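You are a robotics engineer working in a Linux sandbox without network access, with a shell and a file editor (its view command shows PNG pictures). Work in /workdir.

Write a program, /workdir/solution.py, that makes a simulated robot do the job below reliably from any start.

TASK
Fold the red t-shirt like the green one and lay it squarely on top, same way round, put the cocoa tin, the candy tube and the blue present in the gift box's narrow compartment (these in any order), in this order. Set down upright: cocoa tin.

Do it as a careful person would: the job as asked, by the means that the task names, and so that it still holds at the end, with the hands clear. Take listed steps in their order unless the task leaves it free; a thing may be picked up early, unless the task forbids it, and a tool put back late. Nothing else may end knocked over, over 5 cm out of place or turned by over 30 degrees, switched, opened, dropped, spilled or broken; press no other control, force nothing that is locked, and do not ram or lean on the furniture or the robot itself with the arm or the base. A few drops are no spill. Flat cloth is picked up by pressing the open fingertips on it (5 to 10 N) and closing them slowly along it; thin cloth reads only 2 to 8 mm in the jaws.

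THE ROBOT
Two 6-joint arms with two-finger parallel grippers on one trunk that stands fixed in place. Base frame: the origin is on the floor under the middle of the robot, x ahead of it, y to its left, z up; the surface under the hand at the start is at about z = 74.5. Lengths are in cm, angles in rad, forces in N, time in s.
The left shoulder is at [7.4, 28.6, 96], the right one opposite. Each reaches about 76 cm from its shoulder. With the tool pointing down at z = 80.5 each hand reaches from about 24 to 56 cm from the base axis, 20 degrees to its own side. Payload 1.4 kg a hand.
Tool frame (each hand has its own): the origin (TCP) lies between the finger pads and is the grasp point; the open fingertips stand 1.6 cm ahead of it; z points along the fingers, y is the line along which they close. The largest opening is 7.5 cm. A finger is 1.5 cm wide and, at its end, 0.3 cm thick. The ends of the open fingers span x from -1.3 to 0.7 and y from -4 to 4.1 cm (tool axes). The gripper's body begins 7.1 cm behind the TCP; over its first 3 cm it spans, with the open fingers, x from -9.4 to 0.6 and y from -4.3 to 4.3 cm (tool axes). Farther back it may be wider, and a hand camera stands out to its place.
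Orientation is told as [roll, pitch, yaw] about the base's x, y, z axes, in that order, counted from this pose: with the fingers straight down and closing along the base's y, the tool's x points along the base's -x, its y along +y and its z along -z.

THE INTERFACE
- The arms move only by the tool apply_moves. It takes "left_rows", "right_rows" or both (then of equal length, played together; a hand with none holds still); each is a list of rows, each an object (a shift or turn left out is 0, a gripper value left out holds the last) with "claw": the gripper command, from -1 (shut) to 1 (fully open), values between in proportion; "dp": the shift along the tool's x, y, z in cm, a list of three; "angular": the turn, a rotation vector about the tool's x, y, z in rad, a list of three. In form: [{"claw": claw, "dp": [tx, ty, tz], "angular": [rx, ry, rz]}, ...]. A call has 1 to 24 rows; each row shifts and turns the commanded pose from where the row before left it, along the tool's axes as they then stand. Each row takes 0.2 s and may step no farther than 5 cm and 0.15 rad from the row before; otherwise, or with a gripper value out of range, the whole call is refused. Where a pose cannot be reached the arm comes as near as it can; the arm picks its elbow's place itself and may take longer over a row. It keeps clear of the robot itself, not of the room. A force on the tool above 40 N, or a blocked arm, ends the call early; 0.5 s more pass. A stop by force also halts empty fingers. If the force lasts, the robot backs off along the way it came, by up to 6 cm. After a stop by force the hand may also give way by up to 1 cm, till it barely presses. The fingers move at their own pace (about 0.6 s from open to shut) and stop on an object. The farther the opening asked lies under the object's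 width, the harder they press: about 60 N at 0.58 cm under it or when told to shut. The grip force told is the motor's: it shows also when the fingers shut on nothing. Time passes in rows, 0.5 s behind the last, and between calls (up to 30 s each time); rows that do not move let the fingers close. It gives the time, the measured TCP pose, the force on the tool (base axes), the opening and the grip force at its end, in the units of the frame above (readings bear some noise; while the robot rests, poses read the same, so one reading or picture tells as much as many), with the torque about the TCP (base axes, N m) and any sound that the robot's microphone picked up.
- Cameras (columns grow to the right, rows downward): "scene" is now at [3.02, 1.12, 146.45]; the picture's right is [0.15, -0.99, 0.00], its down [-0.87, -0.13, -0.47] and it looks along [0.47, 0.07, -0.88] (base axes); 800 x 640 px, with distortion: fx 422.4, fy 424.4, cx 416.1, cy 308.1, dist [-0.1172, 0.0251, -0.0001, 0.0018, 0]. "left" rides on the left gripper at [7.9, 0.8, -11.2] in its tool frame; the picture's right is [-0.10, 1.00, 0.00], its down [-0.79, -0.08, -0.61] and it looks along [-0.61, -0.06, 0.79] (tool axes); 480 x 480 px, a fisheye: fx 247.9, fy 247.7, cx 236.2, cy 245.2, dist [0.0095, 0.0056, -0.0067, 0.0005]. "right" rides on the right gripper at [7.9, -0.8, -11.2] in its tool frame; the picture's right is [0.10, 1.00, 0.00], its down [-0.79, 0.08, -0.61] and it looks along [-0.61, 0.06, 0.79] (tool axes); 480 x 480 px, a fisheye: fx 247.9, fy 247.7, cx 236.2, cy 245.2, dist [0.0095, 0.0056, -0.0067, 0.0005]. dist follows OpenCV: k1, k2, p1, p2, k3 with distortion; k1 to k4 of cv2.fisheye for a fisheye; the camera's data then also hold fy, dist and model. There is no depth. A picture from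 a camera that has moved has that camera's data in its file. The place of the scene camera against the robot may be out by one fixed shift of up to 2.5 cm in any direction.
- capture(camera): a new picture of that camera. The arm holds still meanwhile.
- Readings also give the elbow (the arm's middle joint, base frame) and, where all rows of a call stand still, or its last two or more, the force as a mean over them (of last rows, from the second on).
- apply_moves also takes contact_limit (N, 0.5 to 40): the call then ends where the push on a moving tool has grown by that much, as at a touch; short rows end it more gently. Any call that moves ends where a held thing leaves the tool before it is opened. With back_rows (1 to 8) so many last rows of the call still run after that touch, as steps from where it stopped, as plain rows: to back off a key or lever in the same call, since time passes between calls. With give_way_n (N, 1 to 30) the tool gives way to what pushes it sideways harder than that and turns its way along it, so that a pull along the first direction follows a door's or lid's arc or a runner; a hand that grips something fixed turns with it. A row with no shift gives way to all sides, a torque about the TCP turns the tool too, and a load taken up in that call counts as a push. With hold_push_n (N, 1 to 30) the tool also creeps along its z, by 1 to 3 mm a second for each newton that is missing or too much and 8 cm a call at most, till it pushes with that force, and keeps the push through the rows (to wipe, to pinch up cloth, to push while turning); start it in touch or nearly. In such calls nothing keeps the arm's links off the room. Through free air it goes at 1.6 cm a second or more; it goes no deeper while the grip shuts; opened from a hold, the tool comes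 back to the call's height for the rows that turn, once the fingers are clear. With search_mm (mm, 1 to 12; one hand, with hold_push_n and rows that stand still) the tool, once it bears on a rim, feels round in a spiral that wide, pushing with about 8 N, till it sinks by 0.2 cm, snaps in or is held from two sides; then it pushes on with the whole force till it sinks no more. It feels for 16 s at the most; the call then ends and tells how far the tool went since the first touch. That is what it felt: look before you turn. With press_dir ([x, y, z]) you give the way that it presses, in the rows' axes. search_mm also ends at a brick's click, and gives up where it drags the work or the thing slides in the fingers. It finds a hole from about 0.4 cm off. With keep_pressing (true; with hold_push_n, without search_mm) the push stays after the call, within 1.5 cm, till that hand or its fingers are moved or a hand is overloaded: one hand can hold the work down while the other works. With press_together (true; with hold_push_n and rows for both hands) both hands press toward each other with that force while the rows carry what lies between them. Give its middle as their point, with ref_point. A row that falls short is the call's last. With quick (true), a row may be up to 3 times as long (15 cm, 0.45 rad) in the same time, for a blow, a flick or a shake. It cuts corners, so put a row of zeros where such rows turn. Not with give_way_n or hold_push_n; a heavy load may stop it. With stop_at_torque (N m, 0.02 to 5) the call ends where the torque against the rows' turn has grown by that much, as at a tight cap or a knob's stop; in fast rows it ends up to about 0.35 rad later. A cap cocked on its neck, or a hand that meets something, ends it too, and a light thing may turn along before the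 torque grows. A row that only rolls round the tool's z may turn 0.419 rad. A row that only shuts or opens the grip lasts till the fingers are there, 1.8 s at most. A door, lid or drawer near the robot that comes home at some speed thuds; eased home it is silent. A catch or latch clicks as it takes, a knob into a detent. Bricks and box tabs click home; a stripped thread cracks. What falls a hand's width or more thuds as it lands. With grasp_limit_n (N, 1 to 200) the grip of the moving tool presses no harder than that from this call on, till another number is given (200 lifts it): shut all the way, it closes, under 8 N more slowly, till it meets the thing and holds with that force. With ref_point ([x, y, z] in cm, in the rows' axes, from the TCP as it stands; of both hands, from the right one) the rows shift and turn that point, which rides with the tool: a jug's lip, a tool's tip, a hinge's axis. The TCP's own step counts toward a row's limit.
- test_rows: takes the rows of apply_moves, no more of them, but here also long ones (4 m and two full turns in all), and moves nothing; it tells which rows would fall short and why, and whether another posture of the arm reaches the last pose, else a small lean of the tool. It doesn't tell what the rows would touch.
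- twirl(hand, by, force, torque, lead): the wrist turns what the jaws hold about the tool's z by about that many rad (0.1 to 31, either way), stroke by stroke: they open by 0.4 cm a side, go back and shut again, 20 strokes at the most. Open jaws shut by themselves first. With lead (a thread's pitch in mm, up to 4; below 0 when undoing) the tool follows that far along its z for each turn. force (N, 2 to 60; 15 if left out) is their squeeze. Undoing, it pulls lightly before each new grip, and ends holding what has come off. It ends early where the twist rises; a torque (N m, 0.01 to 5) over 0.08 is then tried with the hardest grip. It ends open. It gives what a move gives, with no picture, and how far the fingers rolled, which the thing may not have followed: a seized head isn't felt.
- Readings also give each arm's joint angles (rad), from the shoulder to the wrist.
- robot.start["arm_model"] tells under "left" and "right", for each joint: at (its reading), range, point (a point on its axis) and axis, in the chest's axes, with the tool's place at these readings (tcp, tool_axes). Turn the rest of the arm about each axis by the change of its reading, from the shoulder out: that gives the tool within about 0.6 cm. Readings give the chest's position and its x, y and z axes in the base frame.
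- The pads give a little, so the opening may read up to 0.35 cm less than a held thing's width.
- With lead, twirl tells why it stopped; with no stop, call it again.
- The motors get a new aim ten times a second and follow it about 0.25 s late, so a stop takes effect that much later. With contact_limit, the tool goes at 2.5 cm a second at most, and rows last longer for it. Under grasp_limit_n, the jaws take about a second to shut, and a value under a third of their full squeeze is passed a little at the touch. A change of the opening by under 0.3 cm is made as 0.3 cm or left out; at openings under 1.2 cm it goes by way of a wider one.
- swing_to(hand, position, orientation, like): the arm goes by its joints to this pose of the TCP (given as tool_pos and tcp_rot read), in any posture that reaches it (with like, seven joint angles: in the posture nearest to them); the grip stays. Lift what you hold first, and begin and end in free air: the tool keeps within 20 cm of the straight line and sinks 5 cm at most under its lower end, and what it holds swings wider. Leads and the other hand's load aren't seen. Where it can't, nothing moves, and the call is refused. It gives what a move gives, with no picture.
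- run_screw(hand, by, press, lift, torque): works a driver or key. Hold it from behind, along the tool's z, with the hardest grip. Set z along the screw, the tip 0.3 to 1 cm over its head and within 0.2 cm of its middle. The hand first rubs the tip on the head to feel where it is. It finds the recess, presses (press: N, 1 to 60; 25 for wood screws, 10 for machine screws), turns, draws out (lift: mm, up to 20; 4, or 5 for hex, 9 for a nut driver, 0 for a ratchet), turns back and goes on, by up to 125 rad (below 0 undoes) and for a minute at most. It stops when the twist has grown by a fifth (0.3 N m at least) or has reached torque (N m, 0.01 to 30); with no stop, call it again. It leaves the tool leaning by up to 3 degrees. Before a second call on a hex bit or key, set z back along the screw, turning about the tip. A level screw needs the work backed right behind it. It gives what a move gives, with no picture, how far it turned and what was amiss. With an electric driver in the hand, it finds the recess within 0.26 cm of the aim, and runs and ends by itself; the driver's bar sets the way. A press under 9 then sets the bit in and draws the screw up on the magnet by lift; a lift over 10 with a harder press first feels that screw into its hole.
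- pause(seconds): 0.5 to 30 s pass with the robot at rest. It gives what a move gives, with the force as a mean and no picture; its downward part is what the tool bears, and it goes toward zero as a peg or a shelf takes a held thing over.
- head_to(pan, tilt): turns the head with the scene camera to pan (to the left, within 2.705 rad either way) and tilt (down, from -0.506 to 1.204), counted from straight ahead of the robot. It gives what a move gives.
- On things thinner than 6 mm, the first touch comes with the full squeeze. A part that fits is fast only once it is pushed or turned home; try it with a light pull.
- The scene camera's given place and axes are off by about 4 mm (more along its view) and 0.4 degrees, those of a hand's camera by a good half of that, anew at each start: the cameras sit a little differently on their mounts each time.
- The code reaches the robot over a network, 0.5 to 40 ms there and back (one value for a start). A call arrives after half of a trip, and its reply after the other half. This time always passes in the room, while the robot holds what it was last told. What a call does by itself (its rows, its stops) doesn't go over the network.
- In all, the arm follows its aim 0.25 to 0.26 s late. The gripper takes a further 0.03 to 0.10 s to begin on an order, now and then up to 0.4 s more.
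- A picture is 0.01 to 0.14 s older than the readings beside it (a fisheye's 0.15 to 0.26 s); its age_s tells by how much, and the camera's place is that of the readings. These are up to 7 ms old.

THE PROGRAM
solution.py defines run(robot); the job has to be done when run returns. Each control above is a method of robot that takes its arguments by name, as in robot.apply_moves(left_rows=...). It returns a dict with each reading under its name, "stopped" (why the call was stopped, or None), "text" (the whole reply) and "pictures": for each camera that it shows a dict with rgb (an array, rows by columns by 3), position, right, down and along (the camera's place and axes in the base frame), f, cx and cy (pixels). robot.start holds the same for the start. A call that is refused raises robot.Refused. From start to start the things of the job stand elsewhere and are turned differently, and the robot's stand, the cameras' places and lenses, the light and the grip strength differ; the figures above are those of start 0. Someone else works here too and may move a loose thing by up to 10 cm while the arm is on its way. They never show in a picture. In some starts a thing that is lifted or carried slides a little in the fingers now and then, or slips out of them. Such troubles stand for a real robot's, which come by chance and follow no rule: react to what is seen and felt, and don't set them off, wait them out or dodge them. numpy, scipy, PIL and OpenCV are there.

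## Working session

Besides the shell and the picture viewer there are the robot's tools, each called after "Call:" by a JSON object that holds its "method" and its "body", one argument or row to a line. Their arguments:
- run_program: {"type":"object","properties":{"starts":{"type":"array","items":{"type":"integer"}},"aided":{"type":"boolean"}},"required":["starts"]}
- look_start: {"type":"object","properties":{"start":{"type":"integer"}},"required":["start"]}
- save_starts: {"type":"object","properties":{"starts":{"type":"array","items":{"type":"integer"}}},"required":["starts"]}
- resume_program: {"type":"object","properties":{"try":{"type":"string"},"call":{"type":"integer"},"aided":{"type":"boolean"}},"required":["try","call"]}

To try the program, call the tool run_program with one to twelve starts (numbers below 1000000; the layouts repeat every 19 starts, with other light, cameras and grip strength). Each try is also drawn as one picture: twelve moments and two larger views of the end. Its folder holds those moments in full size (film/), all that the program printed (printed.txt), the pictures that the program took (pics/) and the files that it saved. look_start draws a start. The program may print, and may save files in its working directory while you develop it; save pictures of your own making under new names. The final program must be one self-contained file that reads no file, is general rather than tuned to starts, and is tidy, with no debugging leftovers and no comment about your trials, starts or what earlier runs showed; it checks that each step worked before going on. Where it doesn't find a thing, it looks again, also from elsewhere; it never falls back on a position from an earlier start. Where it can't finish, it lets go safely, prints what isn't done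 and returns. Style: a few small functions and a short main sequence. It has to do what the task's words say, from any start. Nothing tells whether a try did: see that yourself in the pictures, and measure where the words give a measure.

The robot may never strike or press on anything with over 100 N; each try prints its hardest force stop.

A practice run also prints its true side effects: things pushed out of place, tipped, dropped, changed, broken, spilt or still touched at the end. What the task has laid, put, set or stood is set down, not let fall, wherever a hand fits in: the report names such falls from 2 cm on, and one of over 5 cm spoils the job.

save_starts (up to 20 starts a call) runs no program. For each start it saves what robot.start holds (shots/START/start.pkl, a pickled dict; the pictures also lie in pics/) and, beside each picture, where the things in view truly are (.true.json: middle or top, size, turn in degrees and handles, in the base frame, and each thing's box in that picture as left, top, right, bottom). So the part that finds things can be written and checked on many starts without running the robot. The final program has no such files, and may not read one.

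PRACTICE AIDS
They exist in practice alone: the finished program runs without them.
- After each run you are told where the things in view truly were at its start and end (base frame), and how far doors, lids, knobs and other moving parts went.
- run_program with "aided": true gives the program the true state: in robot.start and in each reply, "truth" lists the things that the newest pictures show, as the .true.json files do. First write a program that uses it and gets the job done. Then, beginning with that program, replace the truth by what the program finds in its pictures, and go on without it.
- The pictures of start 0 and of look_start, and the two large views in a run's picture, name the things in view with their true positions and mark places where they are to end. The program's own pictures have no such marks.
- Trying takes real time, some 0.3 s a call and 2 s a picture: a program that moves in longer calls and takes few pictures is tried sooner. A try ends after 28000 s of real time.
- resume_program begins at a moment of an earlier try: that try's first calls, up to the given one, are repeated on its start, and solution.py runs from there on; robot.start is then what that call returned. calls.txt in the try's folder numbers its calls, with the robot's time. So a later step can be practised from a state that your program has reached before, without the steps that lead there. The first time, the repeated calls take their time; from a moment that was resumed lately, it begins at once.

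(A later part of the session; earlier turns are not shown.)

```bash
cd /workdir; cat p1_arm.py
```

```text
# ---------------------------------------------------------------- the arms

BASE = {'left': np.array([6., 30.]), 'right': np.array([6., -30.])}
DOWN = np.diag([-1., 1., -1.])
TIP, HAND_GAP = 1.6, 3.
STIFFNESS = 100 * np.array([80., 80, 80, 10, 10, 10])
PARK = {'left': ((22, 50, 98), rad([50, 0, 0])), 'right': ((29, -31, 111), rad([0, 32, 0]))}
# An arm as balls: link (0 hand, 1 wrist, 2 forearm, 3 upper arm), place in that link, radius.
BALLS = np.array([
    [0, 0, 0, 0, .6], [0, 0, 0, -2.5, .8], [0, 0, 0, -5, .8], [0, -3.6, 0, -3.8, 1.2],
    [0, -1.5, 5.6, -9, .4], [0, -1.5, -5.6, -9, .4], [0, -9, 4.8, -9, .5], [0, -9, -4.8, -9, .5], [0, -9.6, 0, -9.6, .8], [0, -4.6, 0, -12.5, 2.6],
    [0, 9.7, 0, -12.5, 1.4], [0, 7, 0, -12, 1], [0, 4.5, 0, -12, 1], [0, 1.5, 0, -12, 1], [0, -4.6, 0, -16.2, 3.6],
    [1, -7.1, 0, 0, 3.5], [1, -3.5, 0, 0, 3.5], [1, 2.8, 0, 3, 1.5], [1, -.8, 0, -3.5, 4.3], [1, 0, 0, -6.6, 4.7],
    [2, -.5, 0, -4, 4.3], [2, -1.5, 0, -10, 3.4], [2, -1.2, 0, -13.5, 3.3], [2, -1, 0, -17, 3.2], [2, -1.5, 0, -22.5, 6],
    [3, 1, 0, -7, 4.5], [3, .5, 0, -16, 4.5]])
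PLATE_MIDDLE, PLATE_HALF = np.array([-5.1, 0, -9 - TIP]), np.array([4.6, 5.4, 1])
RADII, BODY = BALLS[:, 4], slice(4, None)


def tool(angles):
    """The tool's axes: turned by yaw, the fingers tilted that way and rolled to its left."""
    return Rotation.from_euler('ZXY', [angles[0], angles[2], -angles[1]]).as_matrix() @ DOWN


def angles_of(R):
    yaw, roll, pitch = Rotation.from_matrix(R @ DOWN).as_euler('ZXY')
    return np.array([yaw, -pitch, roll])


def posture(side, p, R):
    """The joints' places and axes in this pose, and how far (rad) the elbow and the others stay from their ends."""
    wrist = p - 4.4 * R[:, 0] - (16.6 + TIP) * R[:, 2]
    out = xyz(unit(heading(wrist[:2] - BASE[side])), 0)
    across = np.array([-out[1], out[0], 0])
    lean = np.arctan2(R[:, 2] @ out, R[2, 2]) % (2 * np.pi)
    shoulder = xyz(BASE[side], 96) + 2 * out
    fourth = wrist - 7.4 * (np.sin(lean) * out + np.cos(lean) * UP)
    r, z = (fourth - shoulder) @ out, fourth[2] - 96
    c = (r * r + z * z - 26.4 ** 2 - 25.2 ** 2) / (2 * 26.4 * 25.2)
    bend = np.arccos(np.clip(c, -1, 1))
    upper = np.arctan2(r, z) - np.arctan2(25.2 * np.sin(bend), 26.4 + 25.2 * np.cos(bend))
    elbow = shoulder + 26.4 * (np.sin(upper) * out + np.cos(upper) * UP)
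    fifth = np.cos(lean) * out - np.sin(lean) * UP
    twist = np.arctan2(fifth @ R[:, 1], fifth @ R[:, 0])
    room = np.array([bend - .25 - 5 * max(c - 1, 0), min(2.81 - bend, 1.536 - abs(lean - upper - bend - .24), 2.059 - abs(twist))])
    return (np.array([shoulder - 2 * out, shoulder, elbow, fourth, wrist, wrist]),
            np.array([UP, across, across, across, fifth, R[:, 2]]), room)


def shape(side, p, R):
    """The middles of the arm's balls in this pose, and the joints' room."""
    places, axes, room = posture(side, p, R)
    origins, frames = [p - TIP * R[:, 2]], [R]
    for k in (4, 3, 2):
        z = places[k] - places[k - 1]
        z /= np.linalg.norm(z)
        origins.append(places[k])
        frames.append(np.c_[np.cross(axes[1], z), axes[1], z])
    link = BALLS[:, 0].astype(int)
    return np.array(origins)[link] + np.einsum('kij,kj->ki', np.array(frames)[link], BALLS[:, 1:4]), room


def beyond(offsets):
    """The signed distance from the corner in which all of a row's offsets are below zero."""
    return np.linalg.norm(np.maximum(offsets, 0), axis=1) + np.minimum(offsets.max(1), 0)


def pushing(side, p, R, force):
    """The pose to command so that the soft arm, held at p and R, pushes with that force."""
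    places, axes, _ = posture(side, p, R)
    levers = np.cross(axes, p - places)
    give = levers @ force / STIFFNESS
    return p + give @ levers, turned(give @ axes) @ R


class Arm:
    """One arm: p, R, angles and gap are what it was told; at, axes, width and force are what it reads."""

    def __init__(self, side, reply):
        self.side = side
        self.read(reply)
        self.stay()
        self.gap, self.unsure = self.width, False

    def stay(self):
        self.p, self.R, self.angles = self.at, self.axes, angles_of(self.axes)

    def read(self, reply):
        self.axes = Rotation.from_euler('xyz', reply[self.side + '_tcp_rot']).as_matrix() @ DOWN
        self.at = np.array(reply[self.side + '_tool_pos']) + TIP * self.axes[:, 2]
        self.width, self.force = reply[self.side + '_width'], np.array(reply[self.side + '_force'])
        self.joints = list(reply[self.side + '_joint angles'])

    def row(self, p, R, gap):
        shift = self.R.T @ (p - TIP * R[:, 2] - self.p + TIP * self.R[:, 2])
        turn = between(self.R, R)
        self.p, self.R, self.gap = p, R, gap
        return {'dp': shift.tolist(), 'angular': turn.tolist(), 'claw': float(np.clip(gap / 3.75 - 1, -1, 1))}

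    def drop(self, gap):
        """How far the lowest corner of the fingertips lies below the point between them."""
        return max(1.3 * self.R[2, 0], -.7 * self.R[2, 0]) + (gap / 2 + .3) * abs(self.R[2, 1])


class Rig:
    """Both arms, moved within their reach and clear of each other, the table and the wall."""

    def __init__(self, robot):
        self.robot = robot
        self.L, self.R = self.arms = Arm('left', robot.start), Arm('right', robot.start)
        self.wall, self.spare, self.jolts = -42., np.array([.3, .12]), 1

    def read(self, reply):
        for arm in self.arms:
            arm.read(reply)
        return reply

    def lacks(self, poses, floor):
        """What (cm) the poses {arm: (point, axes)} lack of a safe distance from every limit."""
        every = [poses.get(arm, (arm.p, arm.R)) for arm in self.arms]
        shapes = [shape(arm.side, *pose) for arm, pose in zip(self.arms, every)]
        lack = []
        for arm, (balls, room), (other, _), (p, R) in zip(self.arms, shapes, shapes[::-1], every):
            x, y, z = balls.T
            platform = beyond(np.c_[x - 16, z - 86]) - RADII
            foot = beyond(np.c_[np.linalg.norm(balls[:, :2] - BASE[arm.side], axis=1), z - 99]) - RADII
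            plate = beyond(np.abs((other - p) @ R - PLATE_MIDDLE) - PLATE_HALF) - RADII
            lack.append(HAND_GAP - plate.min())
            if arm in poses:
                lack += [20 * (self.spare - room).max(), 1.4 - platform.min(), max(8 - foot[:20].min(), 8.5 - (np.hypot(x, y) - RADII).min()),
                         floor + 2 - (z - RADII)[BODY].min(), self.wall - (y - RADII - np.clip(4 - x / 3, 0, 3))[BODY].min()]
        gaps = np.linalg.norm(shapes[0][0][:, None] - shapes[1][0], axis=-1) - RADII - RADII[:, None]
        return np.maximum(np.r_[lack, HAND_GAP - gaps.min(1)], 0)

    def orient(self, wishes, floor=TABLE, weights=(1, 1, 1), lean=0., inertia=0.):
        """The poses nearest to the wishes {arm: (point, angles)} that the arms can take together."""
        wish = np.concatenate([angles for _, angles in wishes.values()])
        weights = np.tile(weights, len(wishes))

        def poses(change):
            angles = (wish + lean + change).reshape(-1, 3)
            return {arm: (np.array(p, float), a) for (arm, (p, _)), a in zip(wishes.items(), angles)}

        def cost(change):
            lack = self.lacks({arm: (p, tool(angles)) for arm, (p, angles) in poses(change).items()}, floor)
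            return np.r_[weights * (lean + change), 2 * lack, inertia * change]

        return poses(least_squares(cost, np.zeros(len(wish)), x_scale=.15, ftol=1e-3, xtol=1e-3).x)

    def rows(self, ways, step, least):
        """The poses of the rows that lead straight through {arm: [(point, axes, gap), ...]}; what is None stays."""
        plan = {arm: [(arm.p, arm.R, arm.gap)] for arm in ways}
        for goals in zip(*ways.values()):
            legs = {}
            for arm, goal in zip(ways, goals):
                p, R, gap = plan[arm][-1]
                q, S, wide = (old if new is None else new for old, new in zip((p, R, gap), goal))
                legs[arm] = p, q - p, R, between(R, S), gap, wide - gap
            sizes = np.array([[np.linalg.norm(leg[1]), np.linalg.norm(leg[3])] for leg in legs.values()])
            n = int(np.ceil(max(least, (sizes / [step, .13]).max(), (sizes @ [1, TIP]).max() / 4.9)))
            for arm, (p, shift, R, turn, gap, widen) in legs.items():
                plan[arm] += [(p + shift * t, R @ turned(turn * t), gap + widen * t) for t in np.arange(1, n + 1) / n]
        return {arm: poses[1:] for arm, poses in plan.items()}

    def play(self, plan, **options):
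        """Plays rows {arm: poses} in one call. Gives how many were played and whether the last fell short."""
        before = {arm: (arm.p, arm.R, arm.gap) for arm in plan}
        call = {arm.side + '_rows': [arm.row(*pose) for pose in poses] for arm, poses in plan.items()}
        try:
            reply = self.read(self.robot.apply_moves(**call, **options))
        except self.robot.Refused as refusal:
            for arm in plan:
                arm.p, arm.R, arm.gap = before[arm]
            raise Trouble(str(refusal))
        if reply['stopped']:
            say('LAPSE', reply['stopped'])
            for arm in plan:
                arm.stay()
                arm.unsure = True
            row = re.search(r'row (\d+).*the force', reply['stopped'])
            if not row or not self.jolts:
                raise Trouble(reply['stopped'])
            self.jolts -= 1
            return max(int(row[1]) - 2, 0), True
        short = {key.split()[0]: [float(n) for n in re.findall(r'\d+\.?\d*', text)] for key, text in reply.items() if 'out of reach' in key}
        if not short:
            return 24, False
        say('LAPSE', [(key[:5], text) for key, text in reply.items() if 'out of reach' in key])
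        played = int(min(numbers[0] for numbers in short.values()))
        for arm, poses in plan.items():
            (p, R, _), (q, S, arm.gap) = ([before[arm]] + poses)[played - 1:played + 1]
            cm, turn = short.get(arm.side, (0, 0))[-2:]
            arm.p = q + (p - q) * min(1, cm / (np.linalg.norm(p - q) + 1e-6))
            arm.R = S @ turned(between(S, R) * min(1, turn / (np.linalg.norm(between(S, R)) + 1e-6)))
            arm.angles, arm.unsure = angles_of(arm.R), arm.unsure or arm.side in short
        return played, True

    def move(self, ways, step=3., rows=1, **options):
        """Plays such rows, and goes on past a few that the arm cannot quite reach."""
        plan, lapses = self.rows(ways, step, rows), 0
        while any(plan.values()):
            played, short = self.play({arm: poses[:24] for arm, poses in plan.items()}, **options)
            plan = self.rows({arm: poses[played:] for arm, poses in plan.items()}, step, 1)
            lapses += short
            if lapses > 6:
                raise Trouble('a pose is out of reach')

    def travel(self, *stops, step=4.4, floor=TABLE, weights=(1, 1, 1), gap=None):
        """Moves through stops {arm: (point, angles)}, leaning the hands on the way as they need."""
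        poses = {arm: (arm.p, arm.angles) for arm in stops[0]}
        ways = {arm: [] for arm in poses}
        for stop in stops:
            start, goal, lean = poses, self.orient(stop, floor, weights), 0.
            n = int(np.ceil(max(max(np.linalg.norm(goal[arm][0] - start[arm][0]) / step,
                                    np.linalg.norm(goal[arm][1] - start[arm][1]) / .125, 1) for arm in ways)))
            for t in np.arange(1, n + 1) / n:
                wishes = {arm: tuple(a + (b - a) * t for a, b in zip(start[arm], goal[arm])) for arm in ways}
                poses = self.orient(wishes, floor, weights, lean, 1.5 * (t < 1))
                lean = np.concatenate([poses[arm][1] - wishes[arm][1] for arm in ways])
                for arm, (p, angles) in poses.items():
                    ways[arm].append((p, tool(angles), gap))
        self.move(ways, step=step * 1.01)
        for arm, (_, angles) in poses.items():
            arm.angles = angles

    def shift(self, shifts, step=1.5, floor=TABLE - 5, gap=None):
        """Shifts the commands by {arm: vector}, leaning the hands no more than they must."""
        self.travel({arm: (arm.p + by, arm.angles) for arm, by in shifts.items()}, step=step, floor=floor, weights=(3, 3, 3), gap=gap)

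    def settle(self, goals, tries=2):
        """Shifts the commands until the readings are at the goals {arm: point}."""
        for _ in range(tries):
            off = {arm: .8 * np.clip(goal - arm.at, -2, 2) for arm, goal in goals.items()}
            if max(np.linalg.norm(o) for o in off.values()) < .25:
                break
            self.shift(off, step=.8)

    def steer(self, arm, p, angles, tries=2):
        """Moves the command by what the reading lacks of this whole pose, so that each joint makes up for its own lag."""
        p, angles = self.orient({arm: (p, angles)}, TABLE - 2, (3, 3, 3))[arm]
        for _ in range(tries):
            self.travel({arm: (arm.p + p - arm.at, angles_of(tool(angles) @ arm.axes.T @ arm.R))}, step=1.2, floor=TABLE - 5, weights=(3, 3, 3))
            say('   steer', (arm.at - p).round(1), np.degrees(angles_of(arm.axes) - angles).round(), (arm.p - arm.at).round(1))
            if np.linalg.norm(p - arm.at) < .4 or arm.p[2] < arm.at[2] - 3:
                break

    def jaws(self, arms, gap, **options):
        self.move({arm: [(None, None, gap)] for arm in arms}, rows=2, **options)

    def park(self, *arms):
        """Lifts the hands and takes them out of the scene camera's view."""
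        arms = [arm for arm in arms or self.arms if np.linalg.norm(arm.p - PARK[arm.side][0]) > 3]
        if arms:
            self.travel({arm: (xyz(arm.p, max(arm.p[2], 88)), arm.angles) for arm in arms}, {arm: PARK[arm.side] for arm in arms})
        for arm in arms:
            if arm.unsure:
                self.reset(arm)

    def reset(self, arm):
        """Gives the arm its pose outright, since rows that fall short leave the commanded pose in doubt."""
        with suppress(self.robot.Refused):
            self.read(self.robot.swing_to(hand=arm.side, position=(arm.p - TIP * arm.R[:, 2]).tolist(), like=arm.joints,
                                          orientation=Rotation.from_matrix(arm.R @ DOWN).as_euler('xyz').tolist()))
            log(self, 'reset')
            arm.unsure = False

    def let_go(self):
        """Lowers whatever the hands hold, opens them and parks them."""
        holding = [arm for arm in self.arms if arm.gap < 1]
        if holding:
            self.travel({arm: (xyz(arm.p, min(arm.p[2], 83)), arm.angles) for arm in holding}, step=2, floor=RIM)
            self.jaws(holding, 4.)
        self.park()
```

```bash
cd /workdir; cat dev.py; cat main1.py; cat p2_see.py
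```

```text
def say(*a):
    with open('log.txt', 'a') as f:
        print(*a, file=f)

_read = Rig.read
def _r(self, reply):
    self.last = reply
    return _read(self, reply)
Rig.read = _r

def log(rig, name, arms=None):
    say('%-7s t=%.0f' % (name, rig.last['t']), ' | '.join('%s %s d%s a%s F%s w %.2f' % (
        a.side[0], a.at.round(1), (a.p - a.at).round(1), np.degrees(angles_of(a.axes)).round(), a.force.round(0), a.width) for a in arms or rig.arms))

def truth(r, name):
    return next((t for t in r.get('truth', []) if t['name'].startswith(name)), None)

def shirt_frame(r):
    c = np.array(truth(r, 'red')['own_corners'])[:, :2]
    return Frame((c[0] + c[1]) / 2, heading(c[1] - c[0]) - np.pi / 2)

def true_frame(r, name):
    b = truth(r, name)
    return Frame(b['centre'], rad(b['yaw'] + 90))

def fr(F):
    return '(%.1f %.1f %.0f°)' % (*F.o, np.degrees(F.yaw))

def snap(rig, *cams):
    rig.robot.pause(seconds=.5)
    for c in cams:
        r = rig.robot.capture(camera=c)
    return r

def tell(rig, F, name=''):
    t = truth(rig.last, 'red') or truth(rig.robot.pause(seconds=.5), 'red')
    if F is None:
        global G0
        F = G0 = true_frame(rig.last, 'folded green') if truth(rig.last, 'folded green') else G0 or true_frame(rig.robot.start, 'folded green')
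        name += ' g' + fr(F)
    if t:
        say('TRUE', name, 'corners', F.local(np.array(t['corners'])).round(1).tolist(), 'own', F.local(np.array(t['own_corners'])).round(1).tolist(), 'neck', F.local(np.array(t['neck'])).round(1), 'top', t['top_z'])

G0 = None


import pickle
def dump(rig, name, facts, *cams):
    rig.read(rig.robot.pause(seconds=.5))
    pics = {c: rig.robot.capture(camera=c)['pictures'][c] for c in cams}
    rig.read(rig.robot.pause(seconds=.5))
    t = truth(rig.last, 'red')
    G = true_frame(rig.robot.start, 'folded green')
    with open('dump.pkl', 'ab') as f:
        pickle.dump(dict(name=name, facts=facts, pics=pics, truth=rig.last.get('truth'), G=(G.o, G.yaw), arms=[(a.at, a.axes, a.p, a.width, a.force) for a in rig.arms]), f)
    log(rig, name); tell(rig, G, name)
    c = G.local(np.array(t['corners']))
    return c[np.argsort((np.arctan2(c[:, 1], c[:, 0]) - np.pi / 2) % (2 * np.pi))]


# ---------------------------------------------------------------- the job

def retried(step, rig, eyes, *facts):
    """Runs a step of the folding; after trouble it lets go and begins that step anew, with a fresh look."""
    for _ in range(2):
        try:
            return step(rig, eyes, *facts)
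        except Trouble as trouble:
            log(rig, 'RETRY'); say(trouble)
            rig.let_go()
    return step(rig, eyes, *facts)


def run(robot):
    rig = Rig(robot)
    eyes = Eyes(rig)
    G = true_frame(robot.start, 'folded green'); say('true', fr(shirt_frame(robot.start)), fr(true_frame(robot.start, 'flat gift')), fr(G))
    undone = ['the red t-shirt', 'the gifts']
    try:
        eyes.look(lambda view: survey(eyes, view))
        upper = retried(half_fold, rig, eyes)
        upper = retried(side_fold, rig, eyes, upper)
        pile = retried(lay, rig, eyes, upper)
        pat(rig, pile)
        off, box = eyes.look(lambda view: (check_shirt(view, pile), find_box(view, pile.shifted(4.9 * pile.u))))
        rig.read(robot.pause(seconds=.5)); tell(rig, None, 'END')
        undone = [f'the red t-shirt (an edge is {off:.1f} cm off)'] * int(off > 2.5) + ['the gifts']
        undone[-1:] = pack_all(rig, eyes, box)
    except (Trouble, robot.Refused) as trouble:
        log(rig, 'TROUBLE'); say(trouble)
        print('Stopped:', trouble)
        with suppress(Trouble):
            rig.let_go()
    print('Not done: ' + ', '.join(undone) if undone else 'Done.')

# ---------------------------------------------------------------- seeing

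def mirrored(half):
    half = np.array(half, float)
    return np.vstack([half, half[::-1] * [1, -1]])


SHIRT = mirrored([(0, 16.65), (26.2, 16.65), (25, 20.5), (34, 26), (41.1, 14.3), (44.1, 6.8), (45.1, 5.4), (43.6, 2.4)])
PILE = mirrored([(-11.3, 3), (-10.5, 8.15), (1.2, 8.75), (8.8, 8.95), (9.9, 6), (10.8, 4.9), (9.6, 2.2)])
BOX = mirrored([(-18, 12.5), (18, 12.5)])
HEAD_POSES = (.15, 1.05), (-.2, 1.), (.45, 1.1)
WOOD = .62, .87  # the table's colour as the logarithms of red / green and of green / blue


def disc(size):
    return cv2.getStructuringElement(cv2.MORPH_ELLIPSE, (size, size))


def closed(mask, size):
    return cv2.morphologyEx(mask.astype(np.uint8), cv2.MORPH_CLOSE, disc(size)) > 0


def opened(mask, size=3):
    return cv2.morphologyEx(mask.astype(np.uint8), cv2.MORPH_OPEN, np.ones((size, size))) > 0


def grown(mask, size):
    return cv2.dilate(mask.astype(np.uint8), np.ones((size, size))) > 0


def largest(mask):
    n, labels, stats, _ = cv2.connectedComponentsWithStats(opened(mask).astype(np.uint8))
    return labels == 1 + stats[1:, 4].argmax() if n > 1 else labels > 0


def core(mask):
    """The inner part of a mask's convex hull."""
    hull = np.zeros(mask.shape, np.uint8)
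    if mask.any():
        cv2.fillConvexPoly(hull, cv2.convexHull(cv2.findNonZero(mask.astype(np.uint8))), 1)
    return cv2.erode(hull, disc(41)) > 0


def hit(eye, rays, z):
    """Where the rays meet the level z."""
    return eye[:2] + rays[:, :2] * ((z - eye[2]) / np.minimum(rays[:, 2], -1e-3))[:, None]


def outside(points, polygon):
    """The signed distance of points from a polygon."""
    edges = np.roll(polygon, -1, 0) - polygon
    d = points[:, None] - polygon
    off = d - np.clip((d * edges).sum(-1) / ((edges * edges).sum(-1) + 1e-9), 0, 1)[..., None] * edges
    crossing = ((d[..., 1] < 0) != (d[..., 1] < edges[:, 1])) & (d[..., 0] < d[..., 1] * edges[:, 0] / (edges[:, 1] + 1e-9))
    return np.linalg.norm(off, axis=-1).min(1) * np.where(crossing.sum(1) % 2, -1, 1)


def thinned(rows, count=150):
    return rows[::max(1, len(rows) // count)]


def robust_fit(misses, first, spreads, scales=(2, .8, .3)):
    """The values near 'first' (by their spreads) that make most misses small, and the share that is."""
    x = first = np.array(first, float)
    for scale in scales:
        def cost(x):
            m = misses(x)
            return np.r_[np.sign(m) * np.sqrt(np.log1p((m / scale) ** 2) * 60 / len(m)), (x - first) / spreads]
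        x = least_squares(cost, x, x_scale=spreads, ftol=1e-4).x
    return x, np.mean(np.abs(misses(x)) < .6)


class View:
    """A picture, its camera, and where it shows which colours."""

    def __init__(self, picture, cast=(0., 0.), shift=0.):
        self.eye = np.array(picture['position'], float) + shift
        self.axes = np.array([picture['right'], picture['down'], picture['along']], float).T
        self.K = np.array([[picture['f'], 0, picture['cx']], [0, picture['fy'], picture['cy']], [0, 0, 1.]])
        self.dist = np.array(picture['dist'], float)
        self.lens = cv2.fisheye if picture['model'] == 'fisheye' else cv2
        self.colour = np.log(cv2.GaussianBlur(np.array(picture['rgb'], np.float32), (0, 0), .7) + 6)
        r, g, b = self.colour.transpose(2, 0, 1)
        rg, gb, light = r - g - cast[0], g - b - cast[1], np.exp(r - cast[0])
        table = (np.hypot(rg - WOOD[0], gb - WOOD[1]) < .17) & (light > 70)
        if table.sum() > 3000:
            rg, gb = rg + WOOD[0] - np.median(rg[table]), gb + WOOD[1] - np.median(gb[table])
        self.warmth = rg + gb
        self.red = (rg - gb > .28) & (rg > .75)
        self.green = (rg < .2) & (gb - rg > .5)
        self.wood = (self.warmth > 1.02) & (rg > .35) & (light > 50) & ~self.red
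        self.pale = (self.warmth < 1.02) & (light > 75) & ~self.green
        self.bare = np.hypot(rg - .65, gb - .9) < .2
        self.gold = (gb > 1.22) & (rg > .45)
        self.brown = ((rg > np.clip(gb - .02, .76, .86)) & (gb > .68) | (rg > .6) & (rg > gb) & (light < 85)) & ~self.gold
        self.blue = (self.warmth < .8) & grown(opened((self.warmth < .4) & (rg < .17), 2), 5)
        self.white = (self.warmth < 1.25) & (light > 80) & ~self.green
        ridges = cv2.morphologyEx(g, cv2.MORPH_TOPHAT, disc(11))
        self.stripes = (rg - gb > .03) & (rg > .5) & ((gb < .75) & (light > 65) | grown((ridges > .3) & (self.warmth < 1.5), 7))
        self.lines = (ridges > .09) & (self.warmth < 1.15) & (light > 80) & ~grown(self.stripes | self.blue, 11)
        rows, cols = np.indices(r.shape)
        self.free = np.pad(np.ones(np.subtract(r.shape, 6), bool), 3)
        self.free &= (np.hypot(cols - self.K[0, 2], rows - self.K[1, 2]) < 255) | (self.lens is cv2)

    def hide_hand(self, arm):
        """Leaves out the hand that carries this camera."""
        tips = self.pixels([arm.at + arm.axes @ [0, s * (arm.width / 2 + .8), .6] for s in (-1, 1)])
        rows, cols = np.indices(self.free.shape)
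        below = rows - tips[:, 1].min() + 4
        flare = np.minimum(below, 110)
        self.free &= (below < 0) | (cols < tips[0, 0] - flare) | (cols > tips[1, 0] + flare)
        return self

    def rays(self, pixels):
        if not len(pixels):
            return np.zeros((0, 3))
        xy = self.lens.undistortPoints(np.array(pixels, float).reshape(-1, 1, 2), self.K, self.dist)[:, 0]
        return np.c_[xy, np.ones(len(xy))] @ self.axes.T

    def pixels(self, points):
        local = (np.reshape(points, (-1, 1, 3)) - self.eye) @ self.axes
        return self.lens.projectPoints(local, np.zeros(3), np.zeros(3), self.K, self.dist)[0][:, 0]

    def border(self, mask, beside=None):
        """The rays to the outer border of a mask; with 'beside', only where that colour adjoins."""
        contours = cv2.findContours(mask.astype(np.uint8), cv2.RETR_EXTERNAL, cv2.CHAIN_APPROX_NONE)[0]
        px = np.vstack([np.zeros((0, 2), int)] + [c[:, 0] for c in contours if len(c) > 40])
        valid = self.free if beside is None else self.free & grown(opened(beside), 5)
        px = px[valid[px[:, 1], px[:, 0]]]
        inward = np.dstack(np.gradient(cv2.GaussianBlur(mask.astype(np.float32), (0, 0), 1.5))[::-1])[px[:, 1], px[:, 0]]
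        return self.rays(px - .5 * inward / (np.linalg.norm(inward, axis=1, keepdims=True) + 1e-6))

    def rims(self):
        """The rays to thin, pale lines such as the tops of the box's walls."""
        return self.rays(np.argwhere(self.lines & self.free)[:, ::-1])

    def outline(self, mask, z, beside=None):
        return hit(self.eye, self.border(mask, beside), z)


def colour_cast(picture):
    """By how much the camera shows the wood off its colour. The wood is the warmest of the table's frequent colours."""
    view = View(picture)
    px = np.argwhere(view.free)[::7]
    x, y = hit(view.eye, view.rays(px[:, ::-1]), TABLE).T
    r, g, b = view.colour[tuple(px[(np.abs(x - 52) < 24) & (np.abs(y - 10) < 45)].T)].T
    counts = np.histogram2d(r - g - WOOD[0], g - b - WOOD[1], 41, [[-.41, .41]] * 2, weights=r > np.log(55))[0]
    rg, gb = np.mgrid[-.4:.41:.02, -.4:.41:.02]
    best = np.argmax(cv2.GaussianBlur(counts * 1., (0, 0), 2) * np.exp(2 * (rg + gb) - 10 * (rg - gb) ** 2))
    return np.array([rg.flat[best], gb.flat[best]])


def place(points, polygon, guess=None, least=.6):
    """The frame in which the polygon fits these points best; it has to fit the least share of them."""
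    if len(points) < 40:
        raise Trouble('a shirt is not to be seen')
    points = thinned(points)
    middle = polygon.mean(0)
    guesses = [guess] if guess else [Frame(points.mean(0) - Frame((0, 0), a)(*middle), a) for a in rad([-25, 0, 25])]

    def frame(x):
        return Frame(x[:2] - Frame((0, 0), x[2])(*middle), x[2])

    fits = [robust_fit(lambda x: outside(frame(x).local(points), polygon), [*g(*middle), g.yaw], [8, 8, .4]) for g in guesses]
    x, share = max(fits, key=lambda fit: fit[1])
    say('place', fr(frame(x)), round(share, 2))
    if share < least:
        raise Trouble('a shirt does not lie as it should')
    return frame(x)


class Eyes:
    """The cameras. Their colours and the scene camera's place are corrected by what the pictures show."""

    def __init__(self, rig):
        self.rig, self.shift, self.head = rig, np.zeros(3), None
        self.casts = {camera: colour_cast(picture) for camera, picture in rig.robot.start['pictures'].items()}

    def view(self, camera):
        self.rig.read(self.rig.robot.pause(seconds=.5))
        picture = self.rig.robot.capture(camera=camera)['pictures'][camera]
        return View(picture, self.casts[camera], self.shift if camera == 'scene' else 0.)

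    def scenes(self):
        """Views of the table with the arms out of the way, each with the head turned differently."""
        self.rig.park()
        for head in HEAD_POSES:
            if head != self.head:
                self.rig.robot.head_to(pan=head[0], tilt=head[1])
                self.head = head
            yield self.view('scene')

    def look(self, find):
        """What find(view) gives for the first view in which it has no trouble."""
        for view in self.scenes():
            try:
                return find(view)
            except Trouble as trouble:
                last = trouble
        raise last

    def level(self, view, outlines):
        """Corrects the scene camera's height so that outlines (rays, frame, polygon, z) have their true size."""
        def misses(x):
            return np.concatenate([
                outside(Frame(frame.o + x[3 * i + 1:3 * i + 3], frame.yaw + x[3 * i + 3]).local(
                    hit(view.eye + x[0] * UP, thinned(rays), z)), polygon)
                for i, (rays, frame, polygon, z) in enumerate(outlines)])
        x, _ = robust_fit(misses, np.zeros(1 + 3 * len(outlines)), [3] + [5, 5, .2] * len(outlines), (.8, .3))
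        self.shift[2] += x[0]
        view.eye[2] += x[0]

    def offset(self, arm, polygon, z, doubt=1.5):
        """How far the red outline lies from this polygon, seen from the hand and at its fingertips."""
        view = self.view(arm.side).hide_hand(arm)
        fix = fix_hand(arm, view, view.border(opened(view.red), view.wood), lambda points: outside(points, polygon), z, doubt)
        if not fix:
            raise Trouble('the red shirt is no longer where it was')
        return -fix[0][:2]

    def corner(self, arm, upper):
        """The u of the half-folded shirt's near end and the v of its right side there, seen from the hand."""
        view = self.view(arm.side)
        u, v = upper.local(view.outline(largest(view.red), TABLE + 1.5)).T
        near = np.sort(np.r_[u[np.abs(v) < 6], np.full(6, 99)])[5]
        side = np.sort(v[np.abs(u - near - 3) < 2])
        if abs(near - 21) > 6 or len(side) < 10:
            raise Trouble('the red shirt is no longer where it was')
        say('corner', near.round(1), side[2].round(1))
        return near, side[2]

    def error(self, arm, pile):
        """How far the hand is from where it reads, seen against the green shirt."""
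        view = self.view(arm.side).hide_hand(arm)
        green = largest(view.green)
        rays = view.border(green, (view.pale | view.wood) & ~core(green))
        fix = fix_hand(arm, view, rays, lambda points: outside(pile.local(points), PILE), PILE_TOP - .3, 1.5)
        if not fix:
            raise Trouble('the green shirt is no longer where it was')
        return fix[0]

    def near_end(self, arm, error, box, pile):
        """The least u at which the red shirt touches the pile, seen from a hand with that error."""
        view = self.view(arm.side).hide_hand(arm)
        fix = fix_hand(arm, view, view.rims(), lambda points: off_rims(box.local(points + error[:2])), RIM, .7, .35)
        shift, turn = fix or (np.zeros(3), np.eye(3))
        eye = arm.at + xyz(error, 0) + shift + turn @ (view.eye - arm.at)
        u, v = pile.local(hit(eye, view.border(largest(view.red)) @ turn.T, PILE_TOP + 1)).T
        u = np.sort(u[(np.abs(u) < 16) & (np.abs(v) < 14)])
        if len(u) < 40:
            raise Trouble('the red shirt does not hang over the green one')
        return u[5]


def fix_hand(arm, view, rays, distances, z, doubt, least=.5):
    """The shift and turn of the hand from its reading by which its rays meet the level z at distance zero."""
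    points = hit(view.eye, rays, z)
    rays = thinned(rays[(np.linalg.norm(points - arm.at[:2], axis=1) < 22) & (np.abs(distances(points)) < 2 + 2 * doubt)], 200)
    if len(rays) < 30:
        return None
    weights = np.minimum(1, 2 * (rays[:, 2] / np.linalg.norm(rays, axis=1)) ** 2) ** .7

    def misses(x):
        turn = turned(x[3:])
        return weights * distances(hit(arm.at + x[:3] + turn @ (view.eye - arm.at), rays @ turn.T, z))

    x, share = robust_fit(misses, np.zeros(6), [doubt, doubt, .5, .06, .06, .04 * doubt])
    say('fix', arm.side, x[:3].round(1), np.degrees(x[3:]).round(), round(share, 2), len(rays))
    return (x[:3], turned(x[3:])) if share > least else None


def off_rims(points):
    """The signed distance of points in the box's frame from the nearest of its walls' tops."""
    u, v = points.T
    off = np.array([np.abs(u) - 17.6, u - 8.8, np.abs(v) - 12.2])
    return np.where((off[0] > 1) | (off[2] > 1), np.maximum(off[0], off[2]), off[np.abs(off).argmin(0), np.arange(len(u))])


def table_edge(view):
    """The y at which the table ends on the right, just before the wall."""
    ys = np.arange(-60, -36, .25)
    px = view.pixels([(x, y, TABLE) for y in ys for x in range(40, 76, 2)]).astype(int)
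    px = np.clip(px, 0, np.array(view.free.shape[::-1]) - 1)
    warmth = np.median(view.warmth[px[:, 1], px[:, 0]].reshape(len(ys), -1), 1)
    return ys[np.argmax(warmth > warmth.max() - .27)]


def find_box(view, guess):
    """The box's frame, by the tops of its walls."""
    points = hit(view.eye, view.rims(), RIM)
    points = thinned(points[outside(guess.local(points), BOX) < 11], 300)
    fits = [robust_fit(lambda x: off_rims(Frame(x[:2], x[2]).local(points)), [*guess(u, v), guess.yaw], [8, 8, .4], (1.5, .4))
            for u, v in ((0, 0), (6, 0), (-6, 0), (0, 6), (0, -6)) if len(points) > 50]
    x, share = max(fits, key=lambda fit: fit[1], default=(None, 0))
    if share < .35:
        raise Trouble('the box is not to be seen')
    say('box', x.round(2), round(share, 2))
    return Frame(x[:2], x[2])


def find_pile(view):
    """The frames of the box and of the green shirt in it."""
    pile = place(view.outline(largest(view.green), PILE_EDGE), PILE)
    return find_box(view, pile.shifted(4.9 * pile.u)), pile


def survey(eyes, view):
    """Finds the scene camera's height and the wall. Gives the box."""
    red, rim = view.border(largest(view.red), view.wood), view.border(opened(view.pale), view.wood)
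    box = find_pile(view)[0]
    rim = rim[np.abs(outside(box.local(hit(view.eye, rim, RIM)), BOX)) < 1.2]
    eyes.level(view, [(red, place(hit(view.eye, red, CLOTH), SHIRT, least=.3), SHIRT, CLOTH), (rim, box, BOX, RIM)])
    eyes.rig.wall = table_edge(view) - 1
    say('survey', eyes.rig.wall, eyes.shift.round(1))
    return box
```

```bash
cd /workdir; d=runs/049_start68; ls $d/pics | grep png | tr '\n' ' '; cat mont.py crop.py
```

```text
000_left.png 000_right.png 000_scene.png 005_scene.png 007_scene.png 015_scene.png 020_left.png 022_right.png 036_left.png 038_right.png 052_scene.png 055_left.png 070_scene.png 079_scene.png 083_left.png 086_left.png 100_right.png 103_right.png 128_right.png 134_right.png 181_scene.png import sys,cv2,numpy as np,glob
# mont.py out cols size files...
out,cols,h=sys.argv[1],int(sys.argv[2]),int(sys.argv[3])
ims=[]
for f in sys.argv[4:]:
    im=cv2.imread(f); im=cv2.resize(im,(int(im.shape[1]*h/im.shape[0]),h),interpolation=cv2.INTER_AREA)
    cv2.putText(im,f.split('/')[-1][:-4],(3,14),0,0.5,(255,255,255),1); ims.append(im)
rows=[np.hstack(ims[i:i+cols]) for i in range(0,len(ims),cols)]
w=max(r.shape[1] for r in rows)
cv2.imwrite(out,np.vstack([np.pad(r,((0,0),(0,w-r.shape[1]),(0,0))) for r in rows]))
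import sys,cv2,numpy as np
# crop.py out cols width files...   scene pictures are cut to the table, hand pictures kept whole
out,cols,w=sys.argv[1],int(sys.argv[2]),int(sys.argv[3]); h=int(w*.65); ims=[]
for f in sys.argv[4:]:
    im=cv2.imread(f)
    if 'scene' in f: im=im[125:450,200:700]
    else: im=im[40:352]
    im=cv2.resize(im,(w,h),interpolation=cv2.INTER_CUBIC); im=np.clip(255*(im/255.)**.75*1.1,0,255).astype('uint8')
    p=f.split('/'); cv2.putText(im,p[1][:3]+'_'+p[1][9:]+'/'+p[-1][:-4],(3,14),0,0.5,(255,255,255),1); ims.append(im)
rows=[np.hstack(ims[i:i+cols]) for i in range(0,len(ims),cols)]
cv2.imwrite(out,np.vstack([np.pad(r,((0,0),(0,cols*w-r.shape[1]),(0,0))) for r in rows]))
```

```bash
cd /workdir; mkdir -p old/049; cp p*.py main*.py old/049/; cat tidy.py; cat p0_head.py; grep -n "as trouble" p*.py main1.py
```

```text
# writes the final solution.py: the parts without their logging lines
import ast,re,sys
src=''.join(open(f).read() for f in 'p0_head.py p1_arm.py p2_see.py p3_cloth.py p4_items.py main1.py'.split())
DEV={'say','log','snap','tell','dump'}
lines=src.split('\n'); by={}
for n in ast.walk(ast.parse(src)):
    if isinstance(n,ast.stmt) and not hasattr(n,'body'): by.setdefault(n.lineno,[]).append(n)
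def dev(n): return isinstance(n,ast.Expr) and isinstance(n.value,ast.Call) and getattr(n.value.func,'id',0) in DEV
drop=set()
for k,ns in by.items():
    if any(map(dev,ns)):
        for n in ns:
            assert dev(n) or re.search('pause|true_frame',ast.unparse(n)),lines[k-1]
            drop|=set(range(n.lineno,n.end_lineno+1))
out='\n'.join(l for i,l in enumerate(lines,1) if i not in drop)
ast.parse(out)
assert not re.search(r'\b(say|log|snap|tell|dump|fr|truth|true_frame|open)\(',out.replace('np.log(','')), 'leftover'
open(sys.argv[1] if len(sys.argv)>1 else 'solution.py','w').write(out)
print(len(out.split('\n')),'lines,',len(drop),'dropped')
"""Folds the red t-shirt onto the green one and packs three gifts into the box's narrow compartment.

Lengths are in cm and angles in rad. A hand's pose is the point between its fingertips and its
angles (yaw, tilt, roll). A thing's frame has u along it, away from the robot, and v to its left.
"""
import re
from contextlib import suppress

import cv2
import numpy as np
from scipy.optimize import least_squares
from scipy.spatial.transform import Rotation

rad = np.radians
UP = np.array([0., 0., 1.])
TABLE, CLOTH, BOX_FLOOR, PILE_EDGE, PILE_TOP, RIM = 74.5, 74.8, 74.9, 76.1, 77., 77.5


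class Trouble(Exception):
    """A step did not work."""


def unit(angle):
    return np.array([np.cos(angle), np.sin(angle)])


def heading(v):
    return np.arctan2(v[1], v[0])


def xyz(xy, z):
    return np.array([xy[0], xy[1], z], float)


def turned(vector):
    return Rotation.from_rotvec(vector).as_matrix()


def between(R, S):
    return Rotation.from_matrix(R.T @ S).as_rotvec()


class Frame:
    """A place and heading on the table."""

    def __init__(self, origin, yaw):
        self.o, self.yaw = np.array(origin[:2], float), yaw
        self.u, self.v = unit(yaw), unit(yaw + np.pi / 2)

    def __call__(self, u, v, z=None):
        p = self.o + u * self.u + v * self.v
        return p if z is None else xyz(p, z)

    def local(self, points):
        return (np.asarray(points)[..., :2] - self.o) @ np.c_[self.u, self.v]

    def world(self, points):
        return self.o + points @ np.array([self.u, self.v])

    def shifted(self, by):
        return Frame(self.o + by, self.yaw)

p2_see.py:199:            except Trouble as trouble:
p4_items.py:331:    except Trouble as trouble:
p4_items.py:379:        except Trouble as trouble:
main1.py:10:        except Trouble as trouble:
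main1.py:31:    except (Trouble, robot.Refused) as trouble:
```

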